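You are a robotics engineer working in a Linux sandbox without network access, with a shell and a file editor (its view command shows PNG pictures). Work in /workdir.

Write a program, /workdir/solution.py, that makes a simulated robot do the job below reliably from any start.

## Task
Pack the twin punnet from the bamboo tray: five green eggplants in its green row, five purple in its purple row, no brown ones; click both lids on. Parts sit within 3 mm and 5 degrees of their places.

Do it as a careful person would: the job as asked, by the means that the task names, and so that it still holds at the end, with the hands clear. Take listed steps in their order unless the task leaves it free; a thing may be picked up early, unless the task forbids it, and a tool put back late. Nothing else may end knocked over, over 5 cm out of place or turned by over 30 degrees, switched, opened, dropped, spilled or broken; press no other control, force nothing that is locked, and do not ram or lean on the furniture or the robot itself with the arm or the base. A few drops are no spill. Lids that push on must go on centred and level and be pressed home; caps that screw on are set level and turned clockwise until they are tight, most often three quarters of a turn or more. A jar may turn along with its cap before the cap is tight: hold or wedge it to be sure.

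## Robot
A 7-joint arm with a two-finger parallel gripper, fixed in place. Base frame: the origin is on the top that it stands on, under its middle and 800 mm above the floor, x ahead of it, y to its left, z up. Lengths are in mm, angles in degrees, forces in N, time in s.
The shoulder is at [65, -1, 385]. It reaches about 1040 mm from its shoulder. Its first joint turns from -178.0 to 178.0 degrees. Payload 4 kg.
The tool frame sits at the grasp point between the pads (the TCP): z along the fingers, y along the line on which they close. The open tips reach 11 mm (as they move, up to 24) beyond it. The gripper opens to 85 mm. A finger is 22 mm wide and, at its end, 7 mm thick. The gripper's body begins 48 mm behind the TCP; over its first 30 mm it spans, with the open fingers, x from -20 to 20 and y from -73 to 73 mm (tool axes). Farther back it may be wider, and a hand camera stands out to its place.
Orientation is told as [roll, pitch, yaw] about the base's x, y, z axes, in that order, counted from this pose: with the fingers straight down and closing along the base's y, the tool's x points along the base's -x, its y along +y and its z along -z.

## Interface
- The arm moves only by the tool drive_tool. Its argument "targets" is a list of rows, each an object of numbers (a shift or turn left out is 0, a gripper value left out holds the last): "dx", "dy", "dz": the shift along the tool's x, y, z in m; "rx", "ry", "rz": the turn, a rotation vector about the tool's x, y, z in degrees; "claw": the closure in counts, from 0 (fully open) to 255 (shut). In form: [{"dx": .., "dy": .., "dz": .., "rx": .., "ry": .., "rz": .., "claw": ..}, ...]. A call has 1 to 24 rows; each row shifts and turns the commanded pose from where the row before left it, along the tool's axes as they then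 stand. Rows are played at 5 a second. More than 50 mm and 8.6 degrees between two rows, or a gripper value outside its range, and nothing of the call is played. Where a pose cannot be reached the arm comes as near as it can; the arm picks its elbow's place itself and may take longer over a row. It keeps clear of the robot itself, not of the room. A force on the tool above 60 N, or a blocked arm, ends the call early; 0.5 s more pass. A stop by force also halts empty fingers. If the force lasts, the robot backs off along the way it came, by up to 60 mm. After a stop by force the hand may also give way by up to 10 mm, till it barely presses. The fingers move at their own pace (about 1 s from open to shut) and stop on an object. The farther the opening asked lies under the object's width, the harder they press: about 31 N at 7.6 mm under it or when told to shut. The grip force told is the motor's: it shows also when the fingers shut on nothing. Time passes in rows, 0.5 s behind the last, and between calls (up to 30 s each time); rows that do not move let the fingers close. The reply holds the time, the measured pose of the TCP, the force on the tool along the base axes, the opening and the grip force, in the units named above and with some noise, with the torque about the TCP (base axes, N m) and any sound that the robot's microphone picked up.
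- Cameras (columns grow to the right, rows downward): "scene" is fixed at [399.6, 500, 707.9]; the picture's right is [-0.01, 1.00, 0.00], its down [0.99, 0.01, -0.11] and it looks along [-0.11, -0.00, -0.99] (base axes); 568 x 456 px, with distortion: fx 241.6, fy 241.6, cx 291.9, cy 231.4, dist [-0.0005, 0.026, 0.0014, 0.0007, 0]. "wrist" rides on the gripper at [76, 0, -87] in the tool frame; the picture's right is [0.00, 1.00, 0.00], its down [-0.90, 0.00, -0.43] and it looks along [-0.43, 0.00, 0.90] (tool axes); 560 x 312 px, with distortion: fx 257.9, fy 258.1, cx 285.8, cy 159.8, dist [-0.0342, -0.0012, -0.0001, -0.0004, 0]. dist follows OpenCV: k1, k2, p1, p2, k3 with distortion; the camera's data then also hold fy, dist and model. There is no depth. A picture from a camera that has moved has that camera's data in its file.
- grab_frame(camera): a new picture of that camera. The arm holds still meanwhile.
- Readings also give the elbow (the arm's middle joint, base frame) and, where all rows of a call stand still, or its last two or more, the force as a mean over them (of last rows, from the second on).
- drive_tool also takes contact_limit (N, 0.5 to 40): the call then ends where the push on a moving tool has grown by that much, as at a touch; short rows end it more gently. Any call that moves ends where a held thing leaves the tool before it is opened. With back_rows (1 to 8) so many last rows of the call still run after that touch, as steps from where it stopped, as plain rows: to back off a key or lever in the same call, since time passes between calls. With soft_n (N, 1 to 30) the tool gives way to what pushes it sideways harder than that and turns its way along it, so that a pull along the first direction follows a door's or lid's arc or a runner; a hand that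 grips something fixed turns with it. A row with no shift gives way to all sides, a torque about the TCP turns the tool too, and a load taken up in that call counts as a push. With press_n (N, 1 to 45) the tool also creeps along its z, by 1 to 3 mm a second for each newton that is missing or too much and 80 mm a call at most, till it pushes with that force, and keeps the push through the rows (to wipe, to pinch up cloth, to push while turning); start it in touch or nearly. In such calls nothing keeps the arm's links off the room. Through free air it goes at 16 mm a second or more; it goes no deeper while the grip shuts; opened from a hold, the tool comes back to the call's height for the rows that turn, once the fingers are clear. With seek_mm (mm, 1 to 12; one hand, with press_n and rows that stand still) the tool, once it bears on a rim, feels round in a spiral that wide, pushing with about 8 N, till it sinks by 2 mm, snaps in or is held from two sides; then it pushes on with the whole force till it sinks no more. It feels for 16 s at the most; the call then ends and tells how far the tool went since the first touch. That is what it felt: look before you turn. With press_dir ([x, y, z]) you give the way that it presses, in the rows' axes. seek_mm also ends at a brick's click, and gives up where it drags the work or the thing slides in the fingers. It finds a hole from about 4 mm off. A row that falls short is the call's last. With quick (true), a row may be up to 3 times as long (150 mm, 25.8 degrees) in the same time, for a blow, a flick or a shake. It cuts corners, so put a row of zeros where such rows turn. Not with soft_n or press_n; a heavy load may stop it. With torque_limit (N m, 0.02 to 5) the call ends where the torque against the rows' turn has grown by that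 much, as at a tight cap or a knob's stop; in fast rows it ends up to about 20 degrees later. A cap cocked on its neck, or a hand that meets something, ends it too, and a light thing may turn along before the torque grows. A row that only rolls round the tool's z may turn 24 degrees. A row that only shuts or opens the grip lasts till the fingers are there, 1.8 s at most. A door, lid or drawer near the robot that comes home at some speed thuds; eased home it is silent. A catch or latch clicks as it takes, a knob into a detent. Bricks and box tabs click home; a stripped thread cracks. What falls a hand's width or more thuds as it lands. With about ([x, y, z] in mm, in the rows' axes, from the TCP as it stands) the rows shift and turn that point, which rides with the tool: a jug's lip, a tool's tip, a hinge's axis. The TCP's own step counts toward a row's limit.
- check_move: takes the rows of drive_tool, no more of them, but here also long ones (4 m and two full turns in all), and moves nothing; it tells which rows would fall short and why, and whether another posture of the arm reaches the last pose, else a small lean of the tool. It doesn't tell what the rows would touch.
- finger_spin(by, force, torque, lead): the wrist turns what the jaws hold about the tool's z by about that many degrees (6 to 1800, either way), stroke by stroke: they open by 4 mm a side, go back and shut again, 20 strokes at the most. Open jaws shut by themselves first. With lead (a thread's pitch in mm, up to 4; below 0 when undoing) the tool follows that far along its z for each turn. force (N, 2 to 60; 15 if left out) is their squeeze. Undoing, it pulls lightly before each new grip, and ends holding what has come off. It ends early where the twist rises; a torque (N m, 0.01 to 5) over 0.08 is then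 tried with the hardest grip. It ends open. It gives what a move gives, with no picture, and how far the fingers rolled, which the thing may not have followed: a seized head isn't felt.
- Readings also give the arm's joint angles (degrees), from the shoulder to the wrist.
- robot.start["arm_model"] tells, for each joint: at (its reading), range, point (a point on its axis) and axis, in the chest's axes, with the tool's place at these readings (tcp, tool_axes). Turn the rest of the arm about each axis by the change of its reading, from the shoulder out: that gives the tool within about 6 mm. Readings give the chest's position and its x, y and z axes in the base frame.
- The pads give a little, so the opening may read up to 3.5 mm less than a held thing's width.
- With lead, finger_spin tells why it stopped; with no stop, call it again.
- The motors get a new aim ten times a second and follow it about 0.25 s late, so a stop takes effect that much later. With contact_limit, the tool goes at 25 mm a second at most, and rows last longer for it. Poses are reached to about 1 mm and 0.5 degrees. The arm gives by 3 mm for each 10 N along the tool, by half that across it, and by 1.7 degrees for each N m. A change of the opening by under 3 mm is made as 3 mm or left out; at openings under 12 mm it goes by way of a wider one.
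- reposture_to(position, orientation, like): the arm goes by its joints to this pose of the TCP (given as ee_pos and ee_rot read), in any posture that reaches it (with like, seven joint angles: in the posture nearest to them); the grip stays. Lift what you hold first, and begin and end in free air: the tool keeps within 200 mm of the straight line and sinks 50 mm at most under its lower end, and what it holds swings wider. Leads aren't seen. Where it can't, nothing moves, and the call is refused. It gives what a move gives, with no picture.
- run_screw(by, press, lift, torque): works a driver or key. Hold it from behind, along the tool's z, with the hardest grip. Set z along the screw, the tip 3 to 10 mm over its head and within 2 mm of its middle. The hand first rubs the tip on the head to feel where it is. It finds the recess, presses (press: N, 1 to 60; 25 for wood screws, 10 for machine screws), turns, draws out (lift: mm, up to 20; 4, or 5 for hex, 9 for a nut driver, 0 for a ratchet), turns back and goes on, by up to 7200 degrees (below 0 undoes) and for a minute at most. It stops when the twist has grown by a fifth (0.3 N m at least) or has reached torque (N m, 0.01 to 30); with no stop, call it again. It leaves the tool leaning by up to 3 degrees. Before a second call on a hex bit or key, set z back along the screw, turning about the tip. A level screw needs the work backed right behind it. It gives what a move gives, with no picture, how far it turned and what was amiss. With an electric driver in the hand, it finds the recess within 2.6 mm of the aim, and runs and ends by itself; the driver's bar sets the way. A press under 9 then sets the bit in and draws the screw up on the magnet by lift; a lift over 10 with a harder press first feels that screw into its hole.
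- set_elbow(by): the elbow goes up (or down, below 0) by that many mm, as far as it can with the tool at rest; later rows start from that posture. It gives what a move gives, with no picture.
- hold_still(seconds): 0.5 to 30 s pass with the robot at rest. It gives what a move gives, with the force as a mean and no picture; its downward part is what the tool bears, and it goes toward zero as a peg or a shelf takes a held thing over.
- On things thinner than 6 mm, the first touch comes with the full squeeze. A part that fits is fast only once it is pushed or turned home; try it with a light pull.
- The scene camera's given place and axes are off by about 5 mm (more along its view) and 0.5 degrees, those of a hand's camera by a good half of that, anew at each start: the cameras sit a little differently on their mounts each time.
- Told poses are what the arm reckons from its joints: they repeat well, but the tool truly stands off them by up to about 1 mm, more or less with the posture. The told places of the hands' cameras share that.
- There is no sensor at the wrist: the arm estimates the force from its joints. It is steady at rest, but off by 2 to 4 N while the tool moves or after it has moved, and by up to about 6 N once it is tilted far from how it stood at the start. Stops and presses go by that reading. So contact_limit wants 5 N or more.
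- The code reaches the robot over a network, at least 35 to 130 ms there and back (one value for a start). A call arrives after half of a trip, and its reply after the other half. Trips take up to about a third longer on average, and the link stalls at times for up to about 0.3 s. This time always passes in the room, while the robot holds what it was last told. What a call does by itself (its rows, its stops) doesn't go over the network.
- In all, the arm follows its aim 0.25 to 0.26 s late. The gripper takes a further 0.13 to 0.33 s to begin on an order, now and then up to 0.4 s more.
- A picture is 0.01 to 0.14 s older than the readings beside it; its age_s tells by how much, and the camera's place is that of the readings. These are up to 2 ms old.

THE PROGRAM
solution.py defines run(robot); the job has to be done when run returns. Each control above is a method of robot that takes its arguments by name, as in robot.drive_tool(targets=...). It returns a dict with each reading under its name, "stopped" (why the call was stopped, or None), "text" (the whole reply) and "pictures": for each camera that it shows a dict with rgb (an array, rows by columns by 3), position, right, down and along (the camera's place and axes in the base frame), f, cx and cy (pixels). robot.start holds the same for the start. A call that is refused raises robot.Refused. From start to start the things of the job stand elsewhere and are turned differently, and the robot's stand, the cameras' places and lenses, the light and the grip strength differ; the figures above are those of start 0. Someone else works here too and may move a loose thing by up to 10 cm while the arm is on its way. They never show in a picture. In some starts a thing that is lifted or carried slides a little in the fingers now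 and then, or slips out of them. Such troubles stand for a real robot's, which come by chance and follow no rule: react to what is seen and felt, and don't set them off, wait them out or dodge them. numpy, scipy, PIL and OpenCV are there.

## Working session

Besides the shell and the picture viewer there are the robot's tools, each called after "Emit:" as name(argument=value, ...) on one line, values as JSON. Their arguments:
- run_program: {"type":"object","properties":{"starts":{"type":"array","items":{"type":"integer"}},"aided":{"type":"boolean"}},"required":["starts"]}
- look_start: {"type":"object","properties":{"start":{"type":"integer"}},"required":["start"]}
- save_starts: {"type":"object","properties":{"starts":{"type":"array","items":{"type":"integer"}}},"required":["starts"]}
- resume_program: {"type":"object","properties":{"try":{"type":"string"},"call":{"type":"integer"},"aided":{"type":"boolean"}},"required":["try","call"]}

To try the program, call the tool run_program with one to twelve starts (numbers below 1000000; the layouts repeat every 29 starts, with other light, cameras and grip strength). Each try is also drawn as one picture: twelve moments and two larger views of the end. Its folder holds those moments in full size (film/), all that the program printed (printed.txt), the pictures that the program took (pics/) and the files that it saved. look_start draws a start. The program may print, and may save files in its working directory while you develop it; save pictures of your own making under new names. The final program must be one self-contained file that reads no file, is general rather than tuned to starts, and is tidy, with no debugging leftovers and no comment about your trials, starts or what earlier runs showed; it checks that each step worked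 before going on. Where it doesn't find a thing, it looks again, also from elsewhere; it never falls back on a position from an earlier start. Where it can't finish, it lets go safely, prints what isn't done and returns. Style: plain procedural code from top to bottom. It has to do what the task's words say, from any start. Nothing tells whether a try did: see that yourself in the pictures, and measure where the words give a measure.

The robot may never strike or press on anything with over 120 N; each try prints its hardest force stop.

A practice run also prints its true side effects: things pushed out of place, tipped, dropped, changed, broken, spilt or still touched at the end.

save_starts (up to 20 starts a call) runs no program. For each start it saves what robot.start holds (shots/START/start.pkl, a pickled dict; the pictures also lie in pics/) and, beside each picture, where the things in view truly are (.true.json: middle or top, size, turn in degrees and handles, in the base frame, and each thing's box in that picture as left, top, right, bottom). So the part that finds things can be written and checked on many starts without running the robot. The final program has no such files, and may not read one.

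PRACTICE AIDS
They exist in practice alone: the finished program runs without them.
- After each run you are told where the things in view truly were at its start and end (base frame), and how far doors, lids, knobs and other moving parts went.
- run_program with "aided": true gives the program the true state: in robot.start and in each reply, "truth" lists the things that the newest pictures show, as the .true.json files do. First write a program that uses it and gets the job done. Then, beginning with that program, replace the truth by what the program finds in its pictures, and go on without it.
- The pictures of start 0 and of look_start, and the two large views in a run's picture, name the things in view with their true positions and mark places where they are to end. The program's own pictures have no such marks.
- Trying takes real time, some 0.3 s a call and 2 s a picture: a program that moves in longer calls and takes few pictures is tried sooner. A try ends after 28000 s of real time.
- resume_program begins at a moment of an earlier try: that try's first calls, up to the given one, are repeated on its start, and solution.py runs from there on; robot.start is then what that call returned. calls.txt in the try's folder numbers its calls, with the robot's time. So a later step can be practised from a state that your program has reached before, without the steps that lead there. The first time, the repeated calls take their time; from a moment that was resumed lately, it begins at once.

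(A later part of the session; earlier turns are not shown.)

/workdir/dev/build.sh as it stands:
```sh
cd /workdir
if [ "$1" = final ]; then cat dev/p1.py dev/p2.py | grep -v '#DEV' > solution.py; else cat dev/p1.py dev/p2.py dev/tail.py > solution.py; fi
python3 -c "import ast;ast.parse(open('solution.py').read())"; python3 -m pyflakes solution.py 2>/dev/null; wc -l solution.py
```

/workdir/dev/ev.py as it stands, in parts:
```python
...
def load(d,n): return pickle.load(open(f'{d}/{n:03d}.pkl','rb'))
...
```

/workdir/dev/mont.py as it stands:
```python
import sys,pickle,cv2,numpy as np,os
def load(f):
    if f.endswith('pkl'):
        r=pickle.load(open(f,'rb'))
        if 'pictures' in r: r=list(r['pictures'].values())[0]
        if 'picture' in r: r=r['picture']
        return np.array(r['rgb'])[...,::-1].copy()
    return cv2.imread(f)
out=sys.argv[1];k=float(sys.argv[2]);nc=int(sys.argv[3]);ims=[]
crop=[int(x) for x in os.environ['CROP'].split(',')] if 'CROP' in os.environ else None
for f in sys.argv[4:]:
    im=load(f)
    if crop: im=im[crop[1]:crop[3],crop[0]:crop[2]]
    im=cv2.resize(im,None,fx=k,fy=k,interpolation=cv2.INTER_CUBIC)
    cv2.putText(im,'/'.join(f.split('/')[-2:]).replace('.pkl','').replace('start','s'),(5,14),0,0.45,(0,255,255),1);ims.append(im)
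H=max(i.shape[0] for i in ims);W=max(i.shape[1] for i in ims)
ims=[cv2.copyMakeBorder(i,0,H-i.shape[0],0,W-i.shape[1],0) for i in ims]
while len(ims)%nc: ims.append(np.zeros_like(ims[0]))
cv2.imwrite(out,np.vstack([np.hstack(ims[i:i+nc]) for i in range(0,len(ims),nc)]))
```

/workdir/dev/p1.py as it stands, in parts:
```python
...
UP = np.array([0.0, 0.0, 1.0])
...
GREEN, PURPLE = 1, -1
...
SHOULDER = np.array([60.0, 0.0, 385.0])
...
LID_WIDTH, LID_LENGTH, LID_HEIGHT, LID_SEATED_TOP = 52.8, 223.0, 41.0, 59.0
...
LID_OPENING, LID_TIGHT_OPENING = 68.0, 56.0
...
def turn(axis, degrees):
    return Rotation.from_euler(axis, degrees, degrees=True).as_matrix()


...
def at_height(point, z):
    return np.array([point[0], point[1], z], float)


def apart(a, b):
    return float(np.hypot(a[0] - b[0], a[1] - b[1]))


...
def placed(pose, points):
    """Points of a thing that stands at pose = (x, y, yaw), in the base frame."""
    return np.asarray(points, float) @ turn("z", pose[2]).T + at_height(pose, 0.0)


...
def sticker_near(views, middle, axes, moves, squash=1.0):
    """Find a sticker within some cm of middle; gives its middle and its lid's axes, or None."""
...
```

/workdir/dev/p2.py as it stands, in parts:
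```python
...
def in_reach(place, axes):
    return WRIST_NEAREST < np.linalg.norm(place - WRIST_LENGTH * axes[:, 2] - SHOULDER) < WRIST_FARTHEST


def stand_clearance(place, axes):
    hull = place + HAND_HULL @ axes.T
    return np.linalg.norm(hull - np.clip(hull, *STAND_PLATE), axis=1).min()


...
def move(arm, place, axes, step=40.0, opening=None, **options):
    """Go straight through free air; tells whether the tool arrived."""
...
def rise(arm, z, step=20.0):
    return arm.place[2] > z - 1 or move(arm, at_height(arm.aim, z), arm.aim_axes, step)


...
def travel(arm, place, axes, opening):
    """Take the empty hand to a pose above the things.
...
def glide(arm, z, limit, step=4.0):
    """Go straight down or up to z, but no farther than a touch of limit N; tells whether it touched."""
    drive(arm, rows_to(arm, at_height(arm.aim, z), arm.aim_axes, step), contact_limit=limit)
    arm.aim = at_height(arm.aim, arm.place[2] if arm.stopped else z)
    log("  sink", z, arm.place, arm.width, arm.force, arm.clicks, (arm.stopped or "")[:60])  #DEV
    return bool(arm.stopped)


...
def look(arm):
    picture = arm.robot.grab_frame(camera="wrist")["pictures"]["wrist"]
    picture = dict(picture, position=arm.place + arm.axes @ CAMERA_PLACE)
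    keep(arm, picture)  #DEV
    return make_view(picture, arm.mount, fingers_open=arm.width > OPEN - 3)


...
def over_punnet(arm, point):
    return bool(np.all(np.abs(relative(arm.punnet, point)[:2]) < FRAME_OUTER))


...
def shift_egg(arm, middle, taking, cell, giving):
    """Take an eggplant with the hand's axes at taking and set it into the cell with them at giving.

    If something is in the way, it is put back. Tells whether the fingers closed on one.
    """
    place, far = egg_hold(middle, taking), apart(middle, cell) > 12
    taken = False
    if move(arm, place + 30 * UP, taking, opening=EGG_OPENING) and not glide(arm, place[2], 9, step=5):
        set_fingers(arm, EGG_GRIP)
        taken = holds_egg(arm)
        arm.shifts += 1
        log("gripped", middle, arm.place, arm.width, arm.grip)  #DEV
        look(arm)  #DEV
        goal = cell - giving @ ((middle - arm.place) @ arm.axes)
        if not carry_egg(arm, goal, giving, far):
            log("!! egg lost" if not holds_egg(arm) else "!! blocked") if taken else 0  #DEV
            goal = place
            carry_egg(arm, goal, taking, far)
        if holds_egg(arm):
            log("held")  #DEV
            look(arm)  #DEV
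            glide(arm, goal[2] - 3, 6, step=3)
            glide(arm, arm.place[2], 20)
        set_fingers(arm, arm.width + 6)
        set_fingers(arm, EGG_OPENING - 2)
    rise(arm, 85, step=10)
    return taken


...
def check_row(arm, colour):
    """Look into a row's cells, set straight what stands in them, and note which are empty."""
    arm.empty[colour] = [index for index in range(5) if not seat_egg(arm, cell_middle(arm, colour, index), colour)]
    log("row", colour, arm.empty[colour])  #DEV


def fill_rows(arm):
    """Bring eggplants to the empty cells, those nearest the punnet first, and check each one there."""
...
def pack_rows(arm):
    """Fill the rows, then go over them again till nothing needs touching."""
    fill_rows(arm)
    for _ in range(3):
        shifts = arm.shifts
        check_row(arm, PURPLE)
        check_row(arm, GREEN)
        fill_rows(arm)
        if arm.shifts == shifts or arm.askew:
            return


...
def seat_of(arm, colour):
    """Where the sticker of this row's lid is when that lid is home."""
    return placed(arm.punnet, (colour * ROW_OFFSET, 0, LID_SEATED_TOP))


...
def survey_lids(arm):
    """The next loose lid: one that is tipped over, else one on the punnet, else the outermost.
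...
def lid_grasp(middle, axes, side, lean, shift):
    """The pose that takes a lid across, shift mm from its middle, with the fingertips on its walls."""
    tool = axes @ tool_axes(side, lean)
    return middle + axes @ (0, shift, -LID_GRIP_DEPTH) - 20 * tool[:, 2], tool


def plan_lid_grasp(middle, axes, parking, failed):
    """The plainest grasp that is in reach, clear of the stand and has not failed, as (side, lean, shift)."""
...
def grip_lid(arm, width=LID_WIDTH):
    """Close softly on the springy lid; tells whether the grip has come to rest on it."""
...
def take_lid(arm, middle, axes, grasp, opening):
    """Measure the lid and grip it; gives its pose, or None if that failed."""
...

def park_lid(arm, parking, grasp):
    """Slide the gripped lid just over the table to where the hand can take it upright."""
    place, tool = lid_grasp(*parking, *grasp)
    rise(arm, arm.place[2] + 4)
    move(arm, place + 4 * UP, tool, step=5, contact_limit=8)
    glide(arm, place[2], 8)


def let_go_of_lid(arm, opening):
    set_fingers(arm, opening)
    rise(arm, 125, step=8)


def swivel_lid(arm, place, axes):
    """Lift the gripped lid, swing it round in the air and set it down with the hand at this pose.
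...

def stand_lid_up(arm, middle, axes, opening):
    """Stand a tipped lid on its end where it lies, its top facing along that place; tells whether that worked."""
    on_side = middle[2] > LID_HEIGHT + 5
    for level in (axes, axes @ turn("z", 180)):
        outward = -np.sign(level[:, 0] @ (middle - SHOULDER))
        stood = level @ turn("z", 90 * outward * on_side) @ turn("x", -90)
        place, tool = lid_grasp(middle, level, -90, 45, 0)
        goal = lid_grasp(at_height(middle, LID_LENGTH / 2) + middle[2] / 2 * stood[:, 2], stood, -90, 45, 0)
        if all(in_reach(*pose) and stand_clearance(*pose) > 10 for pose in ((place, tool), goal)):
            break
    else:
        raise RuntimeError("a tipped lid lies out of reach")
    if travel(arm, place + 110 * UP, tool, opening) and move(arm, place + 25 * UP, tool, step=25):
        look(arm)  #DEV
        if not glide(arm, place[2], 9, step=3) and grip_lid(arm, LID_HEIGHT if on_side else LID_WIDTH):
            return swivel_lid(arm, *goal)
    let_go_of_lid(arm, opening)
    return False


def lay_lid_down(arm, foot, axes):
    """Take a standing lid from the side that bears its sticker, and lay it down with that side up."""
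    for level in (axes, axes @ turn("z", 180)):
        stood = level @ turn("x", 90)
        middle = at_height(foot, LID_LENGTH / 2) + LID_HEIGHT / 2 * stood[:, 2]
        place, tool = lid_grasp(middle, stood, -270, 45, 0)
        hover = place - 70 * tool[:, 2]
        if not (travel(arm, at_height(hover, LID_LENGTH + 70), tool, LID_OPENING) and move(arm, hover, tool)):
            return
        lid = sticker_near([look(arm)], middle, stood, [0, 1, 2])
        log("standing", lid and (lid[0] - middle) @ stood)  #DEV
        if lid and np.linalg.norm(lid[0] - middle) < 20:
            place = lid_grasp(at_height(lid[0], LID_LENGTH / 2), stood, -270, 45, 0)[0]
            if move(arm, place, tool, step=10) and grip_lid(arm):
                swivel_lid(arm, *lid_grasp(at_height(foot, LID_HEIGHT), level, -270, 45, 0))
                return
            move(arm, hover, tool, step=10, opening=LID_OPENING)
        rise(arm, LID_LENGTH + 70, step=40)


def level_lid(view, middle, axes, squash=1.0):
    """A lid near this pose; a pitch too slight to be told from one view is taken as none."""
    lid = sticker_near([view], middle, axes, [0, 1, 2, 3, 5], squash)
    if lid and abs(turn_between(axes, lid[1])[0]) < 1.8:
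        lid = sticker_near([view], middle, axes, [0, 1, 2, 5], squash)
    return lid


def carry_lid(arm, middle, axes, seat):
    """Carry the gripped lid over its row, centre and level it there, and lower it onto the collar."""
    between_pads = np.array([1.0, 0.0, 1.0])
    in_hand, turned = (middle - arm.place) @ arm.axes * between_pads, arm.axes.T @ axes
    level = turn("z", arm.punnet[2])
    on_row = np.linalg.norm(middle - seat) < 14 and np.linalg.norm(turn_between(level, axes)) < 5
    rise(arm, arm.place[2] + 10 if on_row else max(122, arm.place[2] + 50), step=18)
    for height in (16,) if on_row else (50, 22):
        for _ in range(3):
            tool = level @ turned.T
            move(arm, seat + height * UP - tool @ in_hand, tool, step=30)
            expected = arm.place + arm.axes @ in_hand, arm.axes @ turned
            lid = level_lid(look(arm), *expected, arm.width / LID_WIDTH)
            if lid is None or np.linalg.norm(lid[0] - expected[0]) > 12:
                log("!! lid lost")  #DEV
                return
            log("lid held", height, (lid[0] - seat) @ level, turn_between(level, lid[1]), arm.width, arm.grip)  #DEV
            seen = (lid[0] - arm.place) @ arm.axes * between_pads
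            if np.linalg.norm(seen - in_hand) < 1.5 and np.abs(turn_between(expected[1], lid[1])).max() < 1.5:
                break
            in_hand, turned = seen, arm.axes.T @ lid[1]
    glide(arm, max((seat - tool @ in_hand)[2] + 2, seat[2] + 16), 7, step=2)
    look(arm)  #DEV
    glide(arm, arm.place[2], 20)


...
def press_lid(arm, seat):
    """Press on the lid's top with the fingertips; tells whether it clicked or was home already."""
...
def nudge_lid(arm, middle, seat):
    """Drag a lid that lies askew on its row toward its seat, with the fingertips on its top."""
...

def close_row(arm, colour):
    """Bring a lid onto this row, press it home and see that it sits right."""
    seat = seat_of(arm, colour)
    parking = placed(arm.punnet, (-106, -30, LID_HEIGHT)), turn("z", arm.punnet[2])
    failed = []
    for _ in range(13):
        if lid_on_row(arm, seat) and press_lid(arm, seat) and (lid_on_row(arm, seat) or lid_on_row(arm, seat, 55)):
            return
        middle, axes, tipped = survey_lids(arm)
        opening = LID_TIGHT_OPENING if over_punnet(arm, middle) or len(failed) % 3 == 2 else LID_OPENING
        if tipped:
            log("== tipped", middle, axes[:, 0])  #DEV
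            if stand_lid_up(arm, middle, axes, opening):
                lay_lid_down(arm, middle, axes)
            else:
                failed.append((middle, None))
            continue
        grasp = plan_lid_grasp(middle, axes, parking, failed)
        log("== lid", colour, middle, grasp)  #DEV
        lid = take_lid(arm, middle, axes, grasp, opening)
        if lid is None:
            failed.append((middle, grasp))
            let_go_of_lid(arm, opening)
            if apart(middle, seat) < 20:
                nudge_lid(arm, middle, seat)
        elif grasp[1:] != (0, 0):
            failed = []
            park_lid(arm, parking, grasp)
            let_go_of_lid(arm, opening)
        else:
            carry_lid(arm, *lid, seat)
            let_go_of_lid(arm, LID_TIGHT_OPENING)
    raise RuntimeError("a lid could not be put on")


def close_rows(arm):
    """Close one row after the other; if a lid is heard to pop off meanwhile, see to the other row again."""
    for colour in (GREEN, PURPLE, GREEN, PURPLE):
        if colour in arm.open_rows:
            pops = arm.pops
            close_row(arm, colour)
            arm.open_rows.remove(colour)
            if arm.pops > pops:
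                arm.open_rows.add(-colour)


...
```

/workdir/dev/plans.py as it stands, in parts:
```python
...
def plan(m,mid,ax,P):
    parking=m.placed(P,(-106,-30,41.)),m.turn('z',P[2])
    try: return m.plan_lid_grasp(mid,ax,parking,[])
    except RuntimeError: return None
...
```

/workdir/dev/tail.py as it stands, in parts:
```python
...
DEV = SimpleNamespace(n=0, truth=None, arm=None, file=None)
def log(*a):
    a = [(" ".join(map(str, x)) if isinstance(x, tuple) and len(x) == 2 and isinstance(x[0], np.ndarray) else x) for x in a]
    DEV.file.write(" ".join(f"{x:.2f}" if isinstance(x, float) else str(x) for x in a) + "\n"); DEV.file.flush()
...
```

```bash
cd /workdir && P=runs/043_start188/pics; ls $P | grep png | awk -F_ '$1>=270 && $1<=470' | tr '\n' ' '; python3 dev/mont.py dev/a.png 0.7 4 $(ls $P/*.png | awk -F/ '{split($NF,a,"_"); if (a[1]>=272 && a[1]<=412) print}' | head -28)
```

```text
270_wrist.png 272_wrist.png 274_wrist.png 276_wrist.png 278_wrist.png 281_wrist.png 284_wrist.png 298_wrist.png 301_wrist.png 305_wrist.png 307_wrist.png 310_wrist.png 312_wrist.png 319_wrist.png 330_wrist.png 337_wrist.png 343_wrist.png 346_wrist.png 348_wrist.png 350_wrist.png 352_wrist.png 362_wrist.png 364_wrist.png 366_wrist.png 369_wrist.png 375_wrist.png 387_wrist.png 396_wrist.png 406_wrist.png 414_wrist.png 416_wrist.png 419_wrist.png 426_wrist.png 429_wrist.png 433_wrist.png 435_wrist.png 439_wrist.png 446_wrist.png 449_wrist.png 451_wrist.png 453_wrist.png 458_wrist.png 460_wrist.png 464_wrist.png 466_wrist.png 
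```

View /workdir/dev/a.png

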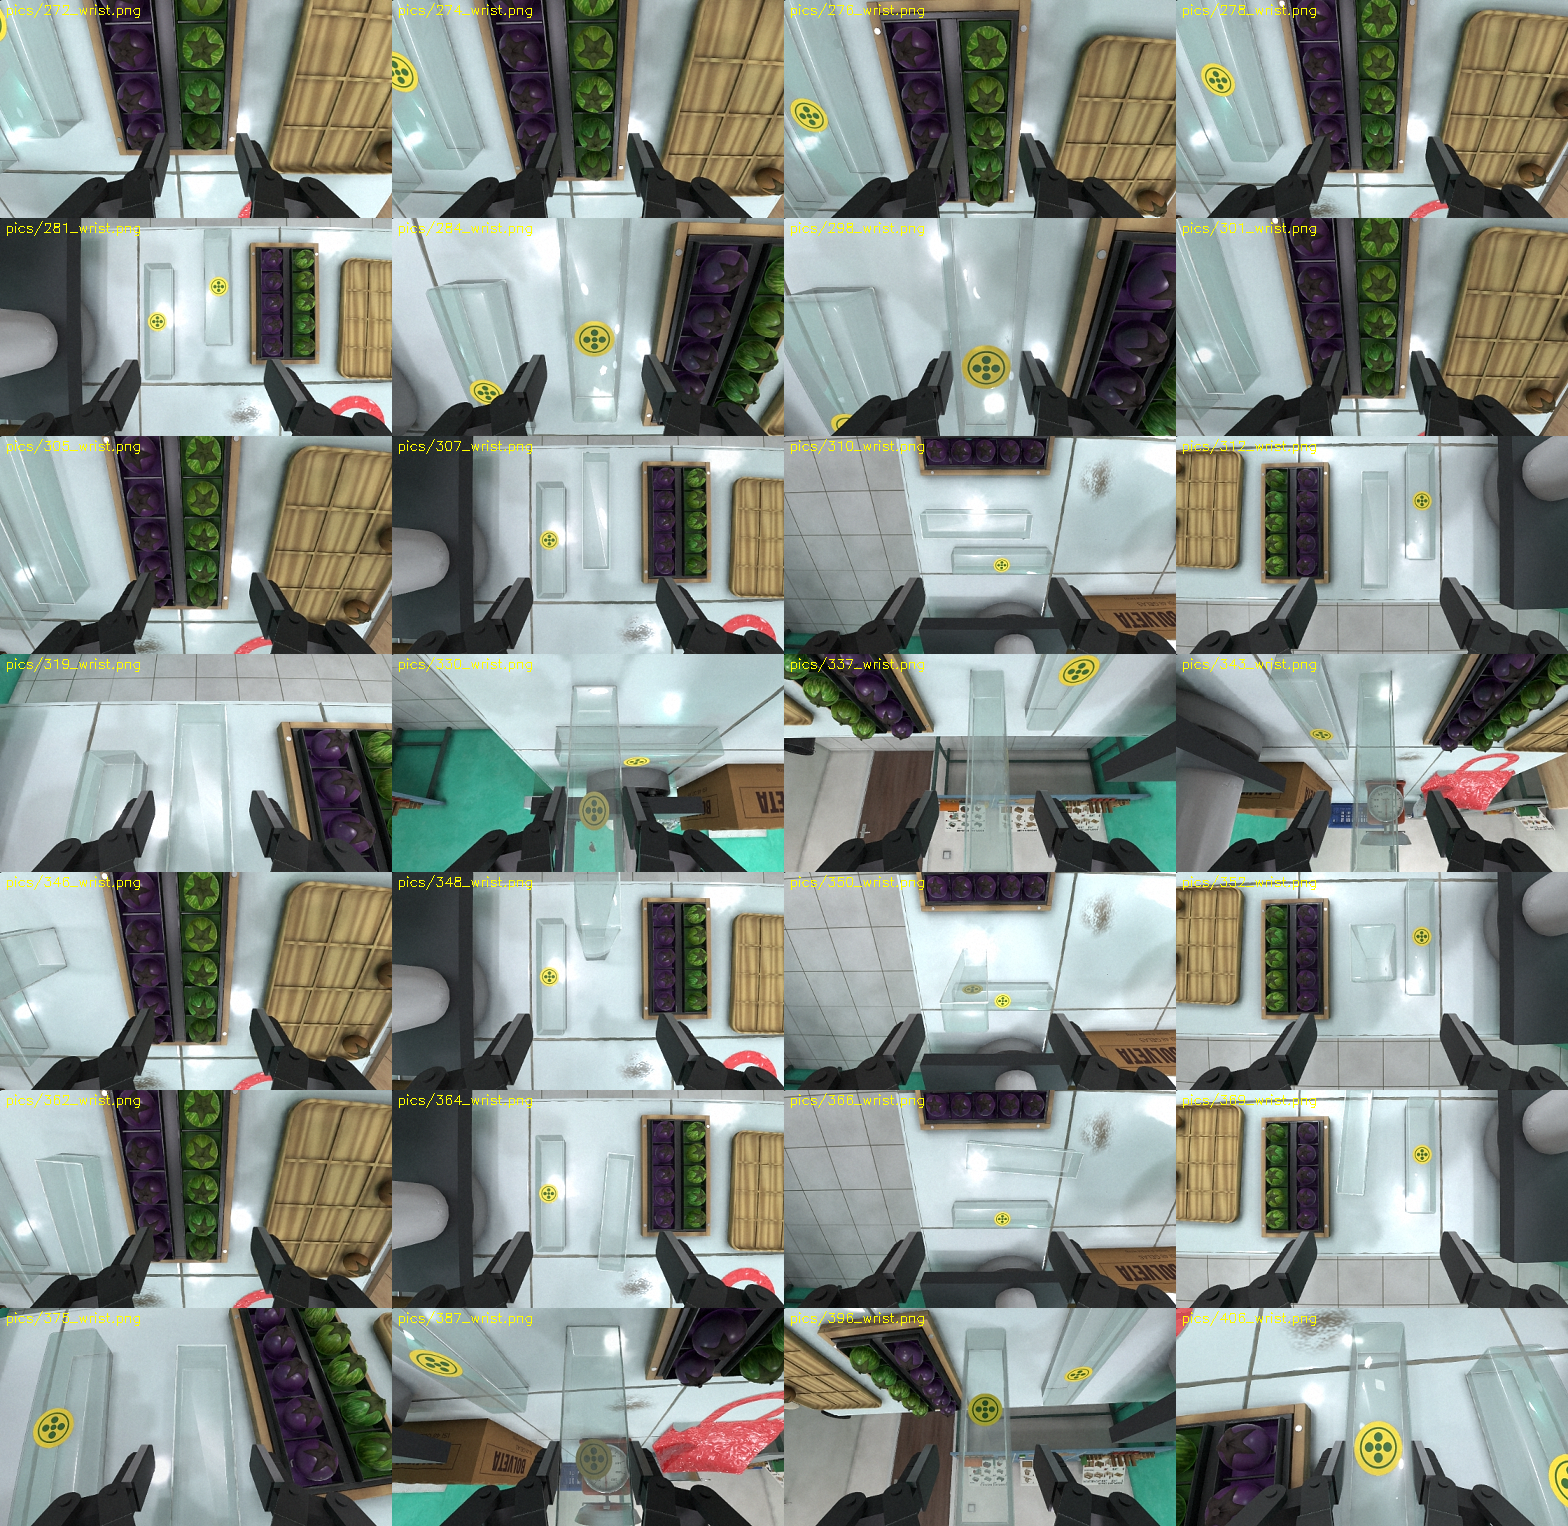

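```bash
cd /workdir && python3 - <<'E'
import pickle,glob
last=None
for f in sorted(glob.glob('runs/043_start188/*.pkl')):
    d=pickle.load(open(f,'rb'))
    T=d['truth']; 
    if T is None: continue
    T=T['things'] if isinstance(T,dict) else T
    p=[(t['centre'],t['yaw'],t['tilt']) for t in T if t['name']=='twin punnet']
    if p and p!=last: print(f[-7:],p,d['punnet']); last=p
E
for s in 197 198; do echo "=== $s"; awk '/== lid/{f=1} f' runs/043_start$s/log.txt | grep -v "^  move.*None J" | cut -c1-170 | head -90; done
```

```text
000.pkl [([503.0, 67.0, 18.0], 180.0, 0)] None
112.pkl [([503.0, 67.0, 17.0], 180.0, 0)] [ 5.02786087e+02  6.68084489e+01 -1.91026637e-01]
113.pkl [([503.0, 67.0, 18.0], 180.0, 0)] [ 5.02786087e+02  6.68084489e+01 -1.91026637e-01]
118.pkl [([509.0, 66.0, 25.0], -179.0, 0)] [ 5.02786087e+02  6.68084489e+01 -1.91026637e-01]
120.pkl [([510.0, 66.0, 25.0], -179.0, 0)] [ 5.02786087e+02  6.68084489e+01 -1.91026637e-01]
127.pkl [([509.0, 66.0, 25.0], -179.0, 0)] [ 5.02786087e+02  6.68084489e+01 -1.91026637e-01]
133.pkl [([515.0, 67.0, 21.0], -179.0, 4)] [ 5.02786087e+02  6.68084489e+01 -1.91026637e-01]
137.pkl [([516.0, 67.0, 21.0], -179.0, 4)] [ 5.02786087e+02  6.68084489e+01 -1.91026637e-01]
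145.pkl [([517.0, 67.0, 21.0], -179.0, 4)] [ 5.02786087e+02  6.68084489e+01 -1.91026637e-01]
=== 197
== lid 1 [375.2  41.4  41. ] (-90, 0, 0)
  pic 75 call 264 [('lid', [376.0, 41.0, 21.0], 176.0, 0)]
lid rough [ 0.5 -0.5  0.5] [0.6 0.  0.1]
lid seen [ 0.5 -0.7  0. ] [0.  0.  0.1]
  sink 51.00 [375.3  40.4  50.7] 68.30 [-0.2  0.7 -0.4] 0 
lid gripped [376.   39.8  51.6] [47.9, 47.9, 47.9] 4.20
  pic 76 call 271 [('lid', [376.0, 40.0, 21.0], 176.0, 0)]
!! injected lid 1 7
  pic 77 call 274 [('ant', [534.0, 67.0, 31.0], 150.0, 3)]
!! lid lost
  pic 78 call 278 [('ant', [534.0, 67.0, 31.0], 150.0, 3)]
lid on row None
  pic 79 call 280 
stickers [[-256.0, -9.0, 41.0]]
  pic 80 call 282 
stickers [[-256.0, -9.0, 41.0]]
  pic 81 call 284 
stickers [[-256.0, -10.0, 41.0]]
tipped 0.73 [371.   49.4  52.8] 0
== tipped [371.   49.4  52.8] [ 1. -0. -0.]
  pic 82 call 290 []
  sink 56.94 [372.1  34.7  67.4] 68.30 [0.4 1.9 4. ] 0 stopped in row 8: the force on the tool changed by as much a
  pic 83 call 296 [('ant', [534.0, 67.0, 31.0], 150.0, 3)]
lid on row None
  pic 84 call 298 
stickers [[-256.0, -9.0, 41.0]]
  pic 85 call 300 
stickers [[-256.0, -9.0, 41.0]]
  pic 86 call 302 
stickers [[-256.0, -10.0, 41.0]]
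tipped 0.57 None
== lid 1 [247.2  58.1  41. ] (-270, 20, 0)
  pic 87 call 305 [('lid', [247.0, 58.0, 21.0], -178.0, 0)]
lid rough [0.3 0.4 0.4] [ 0.8  0.3 -0.2]
lid seen [ 0.3  0.5 -0. ] [ 0.   0.  -0.3]
  sink 49.79 [247.6  65.5  49.7] 68.30 [-1.  -1.1  0.7] 0 
lid gripped [247.3  66.   50.4] [47.9, 47.9, 47.9] 4.20
  pic 88 call 312 [('lid', [248.0, 58.0, 21.0], -178.0, 0)]
  move [397.   44.3  53.8] [-40.    5.6   0.5] [ 0.2 -0.1 -0.6] 47.90 [-0.9  1.2  0.1] stopped in row 24: the force on the tool changed by as much as was asked; the comma
  sink 49.79 [357.   50.   50.3] 47.90 [-2.4  0.   0.7] 0 
  pic 89 call 320 [('ant', [534.0, 67.0, 31.0], 150.0, 3)]
lid on row None
  pic 90 call 322 
stickers [[-146.0, -25.0, 41.0]]
swing [503.3  67.5 229.9] [  8  30  -1 101   1  48 -10]
  pic 91 call 327 
stickers [[-146.0, -25.0, 41.0]]
  pic 92 call 329 
stickers [[-146.0, -26.0, 41.0]]
tipped 0.57 None
== lid 1 [356.6  41.9  41. ] (-90, 0, 0)
  pic 93 call 333 [('lid', [357.0, 42.0, 21.0], -179.0, 0)]
lid rough [0.3 0.2 0.4] [0.6 0.1 0. ]
lid seen [ 0.2 -0.   0. ] [0.  0.  0.1]
  sink 51.00 [357.4  41.8  54.3] 70.70 [-1.5  0.3  6.6] 0 
lid gripped [357.5  41.8  52.9] [49.1, 49.1, 49.1, 49.1, 49.1, 49.1, 49.1] 1.30
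  pic 94 call 344 [('lid', [364.0, 42.0, 17.0], -179.0, 0)]
  pic 95 call 348 [('ant', [534.0, 67.0, 31.0], 150.0, 3)]
lid on row None
  pic 96 call 350 
stickers [[-141.0, -25.0, 41.0]]
  pic 97 call 352 
stickers [[-140.0, -25.0, 41.0]]
  pic 98 call 354 
stickers [[-140.0, -25.0, 41.0]]
tipped 0.57 None
== lid 1 [362.7  42.2  41. ] (-90, 5, 0)
  pic 99 call 358 [('lid', [363.0, 42.0, 21.0], -180.0, 0)]
lid rough [ 0.  -0.   0.1] [ 0.2  0.  -0.2]
lid seen [ 0.  -0.1  0. ] [ 0.   0.  -0.2]
  sink 50.92 [367.1  39.6  62. ] 69.20 [ 1.  -1.3  4.9] 0 stopped in row 9: the force on the tool changed by as much a
  pic 100 call 365 [('ant', [534.0, 67.0, 31.0], 150.0, 3)]
lid on row None
  pic 101 call 367 
stickers [[-145.0, -25.0, 41.0]]
  pic 102 call 369 
stickers [[-144.0, -25.0, 41.0]]
  pic 103 call 371 
stickers [[-144.0, -26.0, 41.0]]
tipped 0.57 None
== lid 1 [359.2  41.9  41. ] (-270, 0, 0)
  pic 104 call 374 [('lid', [359.0, 42.0, 21.0], 180.0, 0)]
lid rough [-0.  -0.2  0.6] [-0.6 -0.2 -0.1]
lid seen [-0.   0.1  0. ] [0. 0. 0.]
  sink 51.00 [359.3  42.3  61.4] 55.60 [-0.2  0.6  3.5] 0 stopped in row 8: the force on the tool changed by as much a
  pic 105 call 381 [('ant', [534.0, 67.0, 31.0], 150.0, 3)]
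lid on row None
  pic 106 call 383 
stickers [[-144.0, -25.0, 41.0]]
swing [502.6  67.3 229.7] [  7  30  -2 101   1  49 -10]
=== 198
== lid 1 [293.7 231.   41. ] (-90, 0, 0)
  pic 71 call 250 [('lid', [294.0, 231.0, 21.0], -132.0, 0)]
lid rough [ 0.8 -0.1  0. ] [ 0.4  0.1 -0. ]
lid seen [ 0.8 -0.1  0. ] [0. 0. 0.]
  sink 51.00 [294.7 230.6  50.5] 68.50 [-1.2 -1.4  2.3] 0 
lid gripped [294.5 230.7  50.8] [47.2, 47.2, 47.2] 5.10
  pic 72 call 257 [('lid', [294.0, 231.0, 21.0], -132.0, 0)]
!! injected lid 4 7
  pic 73 call 260 [('ant', [401.0, 356.0, 31.0], -45.0, 3)]
!! lid lost
  pic 74 call 264 [('ant', [401.0, 356.0, 31.0], -45.0, 3)]
lid on row None
  pic 75 call 266 
stickers [[-13.0, -5.0, 84.0], [-228.0, 1.0, 41.0]]
== lid 1 [372.9 320.   83.5] (-90, 0, 0)
  pic 76 call 269 [('ant', [358.0, 312.0, 31.0], 157.0, 3)]
lid rough [  4.7   7.2 -17.5] [ -0.8 -37.7  -2.8]
  pic 77 call 271 
lid seen [  4.3   7.5 -16.3] [ -0.5 -38.3  -2.7]
  sink 75.09 [371.1 320.8  78.1] 56.80 [-3.1 -1.9  4.4] 0 stopped in row 9: the force on the tool changed by as much a
  sink 78.60 [370.9 320.6  79. ] 56.50 [-2.2 -2.9  1.6] 0 stopped in row 1: the held thing left the tool; the commande
lid gripped [371.2 320.   81.1] [49.5, 48.8, 48.8, 48.8] 3.30
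  pic 78 call 280 [('ant', [357.0, 312.0, 31.0], 156.0, 3)]
  move [373.1 323.1 131.1] [ -1.1  -2.2 -12.9] [ 0.2  0.1 -0.2] 37.50 [-0.3 -0.8 -1.5] stopped in row 3: the held thing left the tool; the commanded pose is now the measu
  pic 79 call 284 [('ant', [402.0, 356.0, 31.0], -45.0, 3)]
!! lid lost
  pic 80 call 287 [('ant', [402.0, 356.0, 31.0], -45.0, 3)]
lid on row None
  pic 81 call 289 
stickers [[-12.0, -5.0, 77.0], [-228.0, 1.0, 41.0]]
== lid 1 [373.3 320.9  77. ] (-90, 0, 0)
  pic 82 call 292 [('ant', [357.0, 311.0, 31.0], 156.0, 3)]
lid rough [  3.1   4.4 -12.2] [ -1.2 -44.4  -3. ]
  pic 83 call 294 
  pic 84 call 297 [('ant', [402.0, 356.0, 31.0], -45.0, 3)]
lid on row None
  pic 85 call 299 
stickers [[-12.0, -4.0, 76.0], [-228.0, 1.0, 41.0]]
== lid 1 [373.3 321.3  76.3] (-270, 0, 0)
  pic 86 call 303 [('ant', [357.0, 311.0, 31.0], 156.0, 3)]
lid rough [  2.6   4.6 -10.9] [ -1.3 -44.9  -2.7]
  pic 87 call 305 
  pic 88 call 309 [('ant', [402.0, 356.0, 31.0], -45.0, 3)]
lid on row None
  pic 89 call 311 
stickers [[-11.0, -4.0, 75.0], [-228.0, 1.0, 41.0]]
== lid 1 [373.7 321.7  75.5] (-90, 0, 0)
  pic 90 call 314 [('lid', [386.0, 337.0, 51.0], -134.0, 45)]
lid rough [  2.7   4.1 -10.1] [ -1.2 -44.6  -3.4]
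  pic 91 call 316 
  pic 92 call 319 [('ant', [402.0, 356.0, 31.0], -45.0, 3)]
lid on row None
  pic 93 call 321 
stickers [[-12.0, -4.0, 76.0], [-229.0, 1.0, 41.0]]
== lid 1 [373.2 321.3  75.8] (-270, 0, 0)
  pic 94 call 325 [('ant', [357.0, 311.0, 31.0], 156.0, 3)]
lid rough [  2.1   4.9 -10.4] [ -1.5 -44.9  -3. ]
  pic 95 call 327 
  pic 96 call 331 [('ant', [402.0, 356.0, 31.0], -45.0, 3)]
lid on row None
  pic 97 call 333 
stickers [[-12.0, -4.0, 76.0], [-229.0, 2.0, 41.0]]
== lid 1 [372.9 321.6  76.1] (-90, 0, 0)
  pic 98 call 336 [('ant', [357.0, 311.0, 31.0], 156.0, 3), ('lid', [386.0, 337.0, 51.0], -134.0, 45)]
lid rough [  3.6   4.2 -10.8] [ -1.  -44.6  -2.9]
  pic 99 call 338 
  pic 100 call 341 [('ant', [402.0, 356.0, 31.0], -45.0, 3)]
lid on row None
  pic 101 call 343 
stickers [[-12.0, -4.0, 76.0], [-228.0, 1.0, 41.0]]
== lid 1 [373.2 321.2  76.5] (-270, 0, 0)
  pic 102 call 347 [('ant', [357.0, 311.0, 31.0], 156.0, 3)]
lid rough [  2.4   4.8 -11.2] [ -1.5 -44.7  -2.6]
  pic 103 call 349 
  pic 104 call 353 [('ant', [402.0, 356.0, 31.0], -45.0, 3)]
lid on row None
  pic 105 call 355 
stickers [[-12.0, -4.0, 76.0], [-228.0, 1.0, 41.0]]
== lid 1 [373.2 321.5  76.4] (-90, 0, 0)
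  pic 106 call 358 [('ant', [357.0, 311.0, 31.0], 156.0, 3)]
lid rough [  3.    4.4 -11.1] [ -1.  -44.6  -2.8]
  pic 107 call 360 
  pic 108 call 363 [('ant', [402.0, 356.0, 31.0], -45.0, 3)]
lid on row None
  pic 109 call 365 
stickers [[-12.0, -4.0, 76.0], [-229.0, 1.0, 41.0]]
== lid 1 [373.1 321.6  75.9] (-270, 0, 0)
  pic 110 call 369 [('ant', [357.0, 311.0, 31.0], 156.0, 3), ('lid', [386.0, 337.0, 51.0], -134.0, 45)]
lid rough [  2.8   4.5 -10. ] [ -1.6 -44.9  -2.7]
  pic 111 call 371 
```

```bash
cd /workdir && for s in 182 209 191 183 205; do echo "=== $s"; awk '/== lid/{f=1} f' runs/043_start$s/log.txt | grep -E "^(==|!!|stickers|tipped|standing|swivelled|nudged|lid seen|  ##)" | cut -c1-120 | uniq | head -40; done; python3 - <<'E'
import pickle,glob
for n in range(75,86):
    d=pickle.load(open(f'runs/043_start197/{n:03d}.pkl','rb'))
    T=d['truth']; T=T['things'] if isinstance(T,dict) else T
    print(n,[(t['centre'],t['yaw'],t['tilt']) for t in T if 'lid' in t['name']])
E
```

```text
=== 182
== lid 1 [433.8  14.3  41. ] (-90, 0, 0)
lid seen [-0.2 -0.1  0. ] [ 0.   0.  -0.2]
!! injected lid 2 7
!! lid lost
stickers [[-251.0, 26.0, 41.0]]
stickers [[-250.0, 26.0, 41.0]]
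stickers [[-250.0, 25.0, 41.0]]
tipped 0.68 [393.2  20.3  41. ] 174
== tipped [393.2  20.3  41. ] [ 1.  -0.1 -0. ]
swivelled True 48.00 3.40
standing [ 0.1 -0.6 -0.5]
swivelled True 48.40 3.50
stickers [[-251.0, 26.0, 41.0], [-160.0, -1.0, 41.0]]
== lid 1 [393.  15.  41.] (-90, 0, 0)
lid seen [-0. -0.  0.] [0.  0.  0.2]
!! injected lid 1 8
!! lid lost
stickers [[-252.0, 26.0, 41.0]]
stickers [[-251.0, 26.0, 41.0]]
tipped 0.71 [379.2  20.3  41. ] 168
== tipped [379.2  20.3  41. ] [ 1.  -0.2 -0. ]
swivelled True 48.00 5.10
standing [-0.1 -0.1  0.9]
swivelled True 48.40 4.40
stickers [[-252.0, 26.0, 41.0], [-175.0, 4.0, 41.0]]
== lid 1 [378.5  20.7  41. ] (-90, 0, 0)
lid seen [0.3 0.1 0. ] [0.  0.  0.1]
  ## heard: snap
stickers [[-252.0, 26.0, 41.0]]
== lid -1 [301.5  42.1  41. ] (-90, 0, 24)
lid seen [ 0.1 -0.1  0. ] [ 0.  0. -0.]
stickers [[-106.0, -30.0, 41.0]]
== lid -1 [447.1 -13.4  41. ] (-90, 0, 0)
lid seen [0.3 0.1 0. ] [ 0.  0. -0.]
  ## heard: snap
=== 209
== lid 1 [292.9 234.5  41. ] (-90, 0, 0)
lid seen [ 1.1 -0.2  0. ] [ 0.  0. -0.]
!! injected lid 3 7
!! lid lost
stickers [[-29.0, -4.0, 59.0], [-255.0, -65.0, 41.0]]
== lid 1 [361.  309.3  59. ] (-90, 0, 0)
lid seen [-0.6 -1.6  4.9] [3.6 0.1 0.3]
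  ## heard: snap
stickers [[-255.0, -65.0, 41.0]]
== lid -1 [244.9 106.4  41. ] (-90, 20, 0)
lid seen [1. 0. 0.] [ 0.  0. -0.]
stickers [[-106.0, -29.0, 41.0]]
== lid -1 [324.7 237.4  41. ] (-90, 0, 0)
lid seen [ 0.9 -0.2  0. ] [ 0.   0.  -0.1]
!! injected lid 1 4
!! lid lost
stickers []
tipped 0.74 [278.4 219.6  41. ] 44
== tipped [278.4 219.6  41. ] [0.7 0.7 0. ]
swivelled True 48.30 3.60
standing [-1.   0.   0.2]
swivelled True 48.30 3.60
stickers [[-150.0, -8.0, 41.0]]
== lid -1 [278.4 220.3  41. ] (-90, 0, 0)
lid seen [ 1.1 -0.9  0. ] [0.  0.  0.1]
  ## heard: snap
=== 191
== lid 1 [258.6 210.8  41. ] (-90, 0, 0)
lid seen [ 1.2 -0.3  0. ] [ 0.   0.  -0.2]
!! injected lid 1 7
!! lid lost
stickers [[-250.0, -53.0, 41.0]]
stickers [[-249.0, -53.0, 41.0]]
stickers [[-249.0, -54.0, 41.0]]
tipped 0.67 [219.1 165.8  41. ] 54
== tipped [219.1 165.8  41. ] [0.6 0.8 0. ]
swivelled True 48.30 2.90
standing None
stickers [[-250.0, -53.0, 41.0]]
stickers [[-249.0, -54.0, 41.0]]
tipped 0.62 [185.1 289.8  41. ] 30
== tipped [185.1 289.8  41. ] [0.9 0.5 0. ]
swivelled True 48.90 4.40
standing [ 0.6  0.7 -2.6]
swivelled True 48.90 3.50
stickers [[-117.0, 109.0, 41.0], [-250.0, -53.0, 41.0]]
== lid 1 [183.7 291.3  41. ] (-90, 0, 0)
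lid seen [ 1.5 -0.5  0. ] [0.  0.  0.2]
!! injected lid 3 8
!! lid lost
stickers [[-17.0, 55.0, 59.0], [-250.0, -53.0, 41.0]]
== lid 1 [293.3 323.2  59. ] (-90, 0, 0)
lid seen [ 0.5 -4.5  6.7] [-2.   8.3  1.1]
  ## heard: snap
stickers [[-250.0, -53.0, 41.0]]
== lid -1 [204.3  82.5  41. ] (-90, 20, 0)
lid seen [ 0.6 -0.4  0. ] [0. 0. 0.]
stickers [[-106.0, -28.0, 41.0]]
== lid -1 [288.4 201.5  41. ] (-90, 0, 0)
lid seen [ 1.3 -0.7  0. ] [ 0.   0.  -0.1]
  ## heard: snap
=== 183
== lid 1 [343.5 258.5  41. ] (-90, 0, 0)
lid seen [-0.4  0.3  0. ] [ 0.  0. -0.]
!! injected lid 1 7
!! lid lost
stickers [[-235.0, -104.0, 41.0]]
tipped 0.75 [307.9 249.3  41. ] 46
== tipped [307.9 249.3  41. ] [0.7 0.7 0. ]
stickers [[-236.0, -104.0, 41.0]]
stickers [[-236.0, -103.0, 41.0]]
tipped 0.75 [307.9 249.3  41. ] 46
== tipped [307.9 249.3  41. ] [0.7 0.7 0. ]
stickers [[-237.0, -103.0, 41.0]]
stickers [[-237.0, -102.0, 41.0]]
tipped 0.75 [309.9 249.3  41. ] 46
== tipped [309.9 249.3  41. ] [0.7 0.7 0. ]
swivelled True 48.30 4.30
standing [-0.2 -0.4  1.6]
swivelled True 48.60 3.10
!! reach [ 113   38   46  105   15   67 -122] out of reach, approached as far as the arm can: row 1 (row 1: the arm woul
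stickers [[-158.0, -10.0, 41.0], [-241.0, -102.0, 41.0]]
== lid 1 [310.1 249.4  41. ] (-90, 0, 0)
lid seen [-0.2  0.6  0. ] [ 0.   0.  -0.1]
!! injected lid 4 8
!! lid lost
stickers [[-16.0, -5.0, 59.0], [-240.0, -103.0, 41.0]]
== lid 1 [406.9 353.1  59. ] (-90, 0, 0)
lid seen [-2.5 -2.2  7.1] [1.4 9.1 1.1]
stickers [[-30.0, -6.0, 59.0], [-241.0, -102.0, 41.0]]
== lid 1 [397.3 342.6  59. ] (-90, 0, 0)
lid seen [-1.3 -1.1  3.6] [ 1.7 -0.1  0.4]
  ## heard: snap
stickers [[-240.0, -102.0, 41.0]]
== lid -1 [316.2 125.8  41. ] (-90, 0, 0)
lid seen [0.3 0.7 0. ] [0.  0.  0.1]
  ## heard: snap
=== 205
== lid 1 [371.  -58.1  41. ] (-90, 0, 0)
lid seen [ 0.6 -0.5  0. ] [ 0.   0.  -0.1]
!! injected lid 0 7
!! lid lost
stickers [[-230.0, -14.0, 41.0], [-111.0, -22.0, 41.0]]
== lid 1 [391.3 -54.9  41. ] (-90, 0, 0)
lid seen [0.1 0.2 0. ] [ 0.   0.  -0.1]
  ## heard: snap
stickers [[-230.0, -14.0, 41.0]]
== lid -1 [272.3 -47.4  41. ] (-90, 20, 0)
lid seen [0.4 0.4 0. ] [ 0.  0. -0.]
stickers [[-106.0, -30.0, 41.0]]
== lid -1 [396.6 -63.2  41. ] (-90, 0, 0)
lid seen [0.1 0.3 0. ] [ 0.   0.  -0.1]
!! injected lid 0 4
!! lid lost
stickers []
tipped 0.66 [336.7 -51.3  41. ] 6
== tipped [336.7 -51.3  41. ] [1.  0.1 0. ]
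swivelled True 47.30 4.40
standing [ 0.2 -0.5 -1.3]
swivelled True 46.90 5.30
stickers [[-166.0, -17.0, 41.0]]
== lid -1 [336.3 -50.5  41. ] (-90, 0, 0)
lid seen [0.3 0.4 0. ] [ 0.   0.  -0.1]
!! lid grip [51.3, 50.7, 47.9, 47.9, 56.4, 50.3, 44.5, 50.3, 50.7, 56.4, 51.7] 1.30
stickers [[-167.0, -17.0, 41.0]]
== lid -1 [335.6 -50.   41. ] (-90, 5, 0)
lid seen [ 0.6 -0.2  0. ] [ 0.   0.  -0.2]
stickers [[-107.0, -29.0, 41.0]]
== lid -1 [396.  -62.8  41. ] (-90, 0, 0)
lid seen [0.8 0.3 0. ] [0. 0. 0.]
  ## heard: snap
75 [([376.0, 41.0, 21.0], 176.0, 0), ([247.0, 58.0, 21.0], -178.0, 0)]
76 [([376.0, 40.0, 21.0], 176.0, 0), ([247.0, 58.0, 21.0], -178.0, 0)]
77 [([371.0, 48.0, 27.0], 179.0, 90), ([247.0, 58.0, 21.0], -178.0, 0)]
78 [([371.0, 48.0, 27.0], 179.0, 90), ([247.0, 58.0, 21.0], -178.0, 0)]
79 [([371.0, 48.0, 27.0], 179.0, 90), ([247.0, 58.0, 21.0], -178.0, 0)]
80 [([371.0, 48.0, 27.0], 179.0, 90), ([247.0, 58.0, 21.0], -178.0, 0)]
81 [([371.0, 48.0, 27.0], 179.0, 90), ([247.0, 58.0, 21.0], -178.0, 0)]
82 [([400.0, 121.0, 27.0], 178.0, 90), ([247.0, 58.0, 21.0], -178.0, 0)]
83 [([403.0, 128.0, 27.0], -179.0, 90), ([247.0, 58.0, 21.0], -178.0, 0)]
84 [([403.0, 128.0, 27.0], -179.0, 90), ([247.0, 58.0, 21.0], -178.0, 0)]
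85 [([403.0, 128.0, 27.0], -179.0, 90), ([247.0, 58.0, 21.0], -178.0, 0)]
```

```bash
cd /workdir && grep -E "lid gripped|swivelled|standing|tipped" runs/042_*/log.txt | cut -c1-150; cp dev/p1.py dev/p1_043.py; cp dev/p2.py dev/p2_043.py; python3 - <<'E'
s=open('dev/p2.py').read()
def rep(a,b):
    global s
    assert s.count(a)==1,(s.count(a),a)
    s=s.replace(a,b)

rep('''    """Fill the rows, then go over them again till nothing needs touching."""
    fill_rows(arm)
    for _ in range(3):
        shifts = arm.shifts
        check_row(arm, PURPLE)
        check_row(arm, GREEN)
        fill_rows(arm)
''','''    """Fill the open rows, then go over them again till nothing needs touching."""
    fill_rows(arm)
    for _ in range(3):
        shifts = arm.shifts
        for colour in sorted(arm.open_rows):
            check_row(arm, colour)
        fill_rows(arm)
''')

rep('''def park_lid(arm, parking, grasp):
    """Slide the gripped lid just over the table to where the hand can take it upright."""
    place, tool = lid_grasp(*parking, *grasp)
    rise(arm, arm.place[2] + 4)
    move(arm, place + 4 * UP, tool, step=5, contact_limit=8)
    glide(arm, place[2], 8)
''','''def park_lid(arm, parking, grasp, lift):
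    """Lift the gripped lid by so much and set it on the table where the hand can take it upright."""
    place, tool = lid_grasp(*parking, *grasp)
    rise(arm, arm.place[2] + lift)
    move(arm, at_height(place, arm.aim[2]), tool, step=5, contact_limit=8)
    glide(arm, place[2], 8)
''')

a=s.index('def stand_lid_up'); b=s.index('def level_lid')
s=s[:a]+'''def stand_lid_up(arm, middle, axes, opening):
    """Stand a tipped lid on its end where it lies, its top facing along that place; tells whether that worked.

    The fingers feel from its width whether it lies on its back or on its side.
    """
    for level in (axes, axes @ turn("z", 180)):
        outward = -np.sign(level[:, 0] @ (middle - SHOULDER))
        plans = []
        for width, height, twist in ((LID_WIDTH, LID_HEIGHT, 0), (LID_HEIGHT, LID_WIDTH, 90 * outward)):
            stood = level @ turn("z", twist) @ turn("x", -90)
            face = at_height(middle, LID_LENGTH / 2) + height / 2 * stood[:, 2]
            plans.append((width, lid_grasp(at_height(middle, height), level, -90, 45, 0),
                          lid_grasp(face, stood, -90, 45, 0)))
        if all(in_reach(*pose) and stand_clearance(*pose) > 10 for plan in plans for pose in plan[1:]):
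            break
    else:
        raise RuntimeError("a tipped lid lies out of reach")
    place, tool = plans[0][1]
    if travel(arm, place + 120 * UP, tool, opening) and move(arm, place + 35 * UP, tool, step=25):
        look(arm)  #DEV
        for width, (place, _), goal in plans:
            if glide(arm, place[2], 9, step=3):
                break
            if grip_lid(arm, width) and arm.width < width:
                return swivel_lid(arm, *goal)
    let_go_of_lid(arm, opening)
    return False


def lay_lid_down(arm, foot, axes):
    """Take a standing lid from the side that bears its sticker, and lay it down with that side up."""
    for second_side, level in enumerate((axes, axes @ turn("z", 180))):
        stood = level @ turn("x", 90)
        middle = at_height(foot, LID_LENGTH / 2) + LID_HEIGHT / 2 * stood[:, 2]
        place, tool = lid_grasp(middle, stood, -270, 45, 0)
        hover = place - 70 * tool[:, 2]
        if not (travel(arm, at_height(hover, LID_LENGTH + 70), tool, LID_OPENING) and move(arm, hover, tool)):
            return
        lid = sticker_near([look(arm)], middle, stood, [0, 1, 2])
        log("standing", lid and (lid[0] - middle) @ stood)  #DEV
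        seen = lid is not None and np.linalg.norm(lid[0] - middle) < 20
        if seen:
            place = lid_grasp(at_height(lid[0], LID_LENGTH / 2), stood, -270, 45, 0)[0]
        if seen or second_side:
            if move(arm, place, tool, step=10) and grip_lid(arm):
                swivel_lid(arm, *lid_grasp(at_height(foot, LID_HEIGHT), level, -270, 45, 0))
                return
            move(arm, hover, tool, step=10, opening=LID_OPENING)
        rise(arm, LID_LENGTH + 70, step=40)


'''+s[b:]

rep('''    """Carry the gripped lid over its row, centre and level it there, and lower it onto the collar."""
''','''    """Centre and level the gripped lid over its row and lower it onto the collar; tells whether it was kept."""
''')
rep('''                log("!! lid lost")  #DEV
                return
''','''                log("!! lid lost")  #DEV
                return False
''')
rep('''    look(arm)  #DEV
    glide(arm, arm.place[2], 20)


def lid_on_row''','''    look(arm)  #DEV
    glide(arm, arm.place[2], 20)
    return True


def lid_on_row''')

a=s.index('def close_row(arm'); b=s.index('def close_rows')
s=s[:a]+'''def close_row(arm, colour):
    """Bring a lid onto this row, press it home and see that it sits right.

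    A lid that falls may shake the eggplants, so it goes back to the table and they are checked first.
    """
    seat = seat_of(arm, colour)
    parking = placed(arm.punnet, (-106, -30, LID_HEIGHT)), turn("z", arm.punnet[2])
    failed, shaken = [], False
    for _ in range(18):
        if not shaken and lid_on_row(arm, seat) and press_lid(arm, seat):
            if lid_on_row(arm, seat) or lid_on_row(arm, seat, 55):
                return
        middle, axes, tipped = survey_lids(arm)
        opening = LID_TIGHT_OPENING if over_punnet(arm, middle) or len(failed) % 3 == 2 else LID_OPENING
        if tipped:
            log("== tipped", middle, axes[:, 0])  #DEV
            if stand_lid_up(arm, middle, axes, opening):
                lay_lid_down(arm, middle, axes)
            else:
                failed.append((middle, None))
            continue
        if shaken and middle[2] < LID_HEIGHT + 5:
            log("== recheck")  #DEV
            pack_rows(arm)
            shaken = False
            continue
        grasp = plan_lid_grasp(middle, axes, parking, failed)
        log("== lid", colour, middle, grasp)  #DEV
        lid = take_lid(arm, middle, axes, grasp, opening)
        if lid is None:
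            failed.append((middle, grasp))
            let_go_of_lid(arm, opening)
            if apart(middle, seat) < 50:
                nudge_lid(arm, middle, seat)
        elif shaken or grasp[1:] != (0, 0):
            failed = []
            park_lid(arm, parking, grasp, 50 if shaken else 4)
            let_go_of_lid(arm, opening)
        else:
            kept = carry_lid(arm, *lid, seat)
            let_go_of_lid(arm, LID_TIGHT_OPENING)
            shaken = not (kept or lid_on_row(arm, seat))
    raise RuntimeError("a lid could not be put on")


'''+s[b:]
open('dev/p2.py','w').write(s)
E
sh dev/build.sh
```

```text
tipped 0.74 [276.6 257.3  52.8] 36
== tipped [276.6 257.3  52.8] [0.8 0.6 0. ]
lid gripped [285.  246.4  57.2] [37.7, 37.7, 37.7] 3.40
swivelled True 37.70 3.80
standing [ -0.   -0.5 -42.2]
standing [0.3 0.1 0.1]
lid gripped [262.  277.6 125.7] [47.6, 47.6, 47.6] 3.80
swivelled True 47.60 3.80
lid gripped [276.5 259.1  51.3] [48.4, 48.4, 48.4] 3.80
lid gripped [224.  146.8  49.8] [51.2, 48.4, 48.4, 48.4] 3.10
lid gripped [326.7 235.4  51.5] [48.0, 48.0, 47.6] 4.10
1377 solution.py
```

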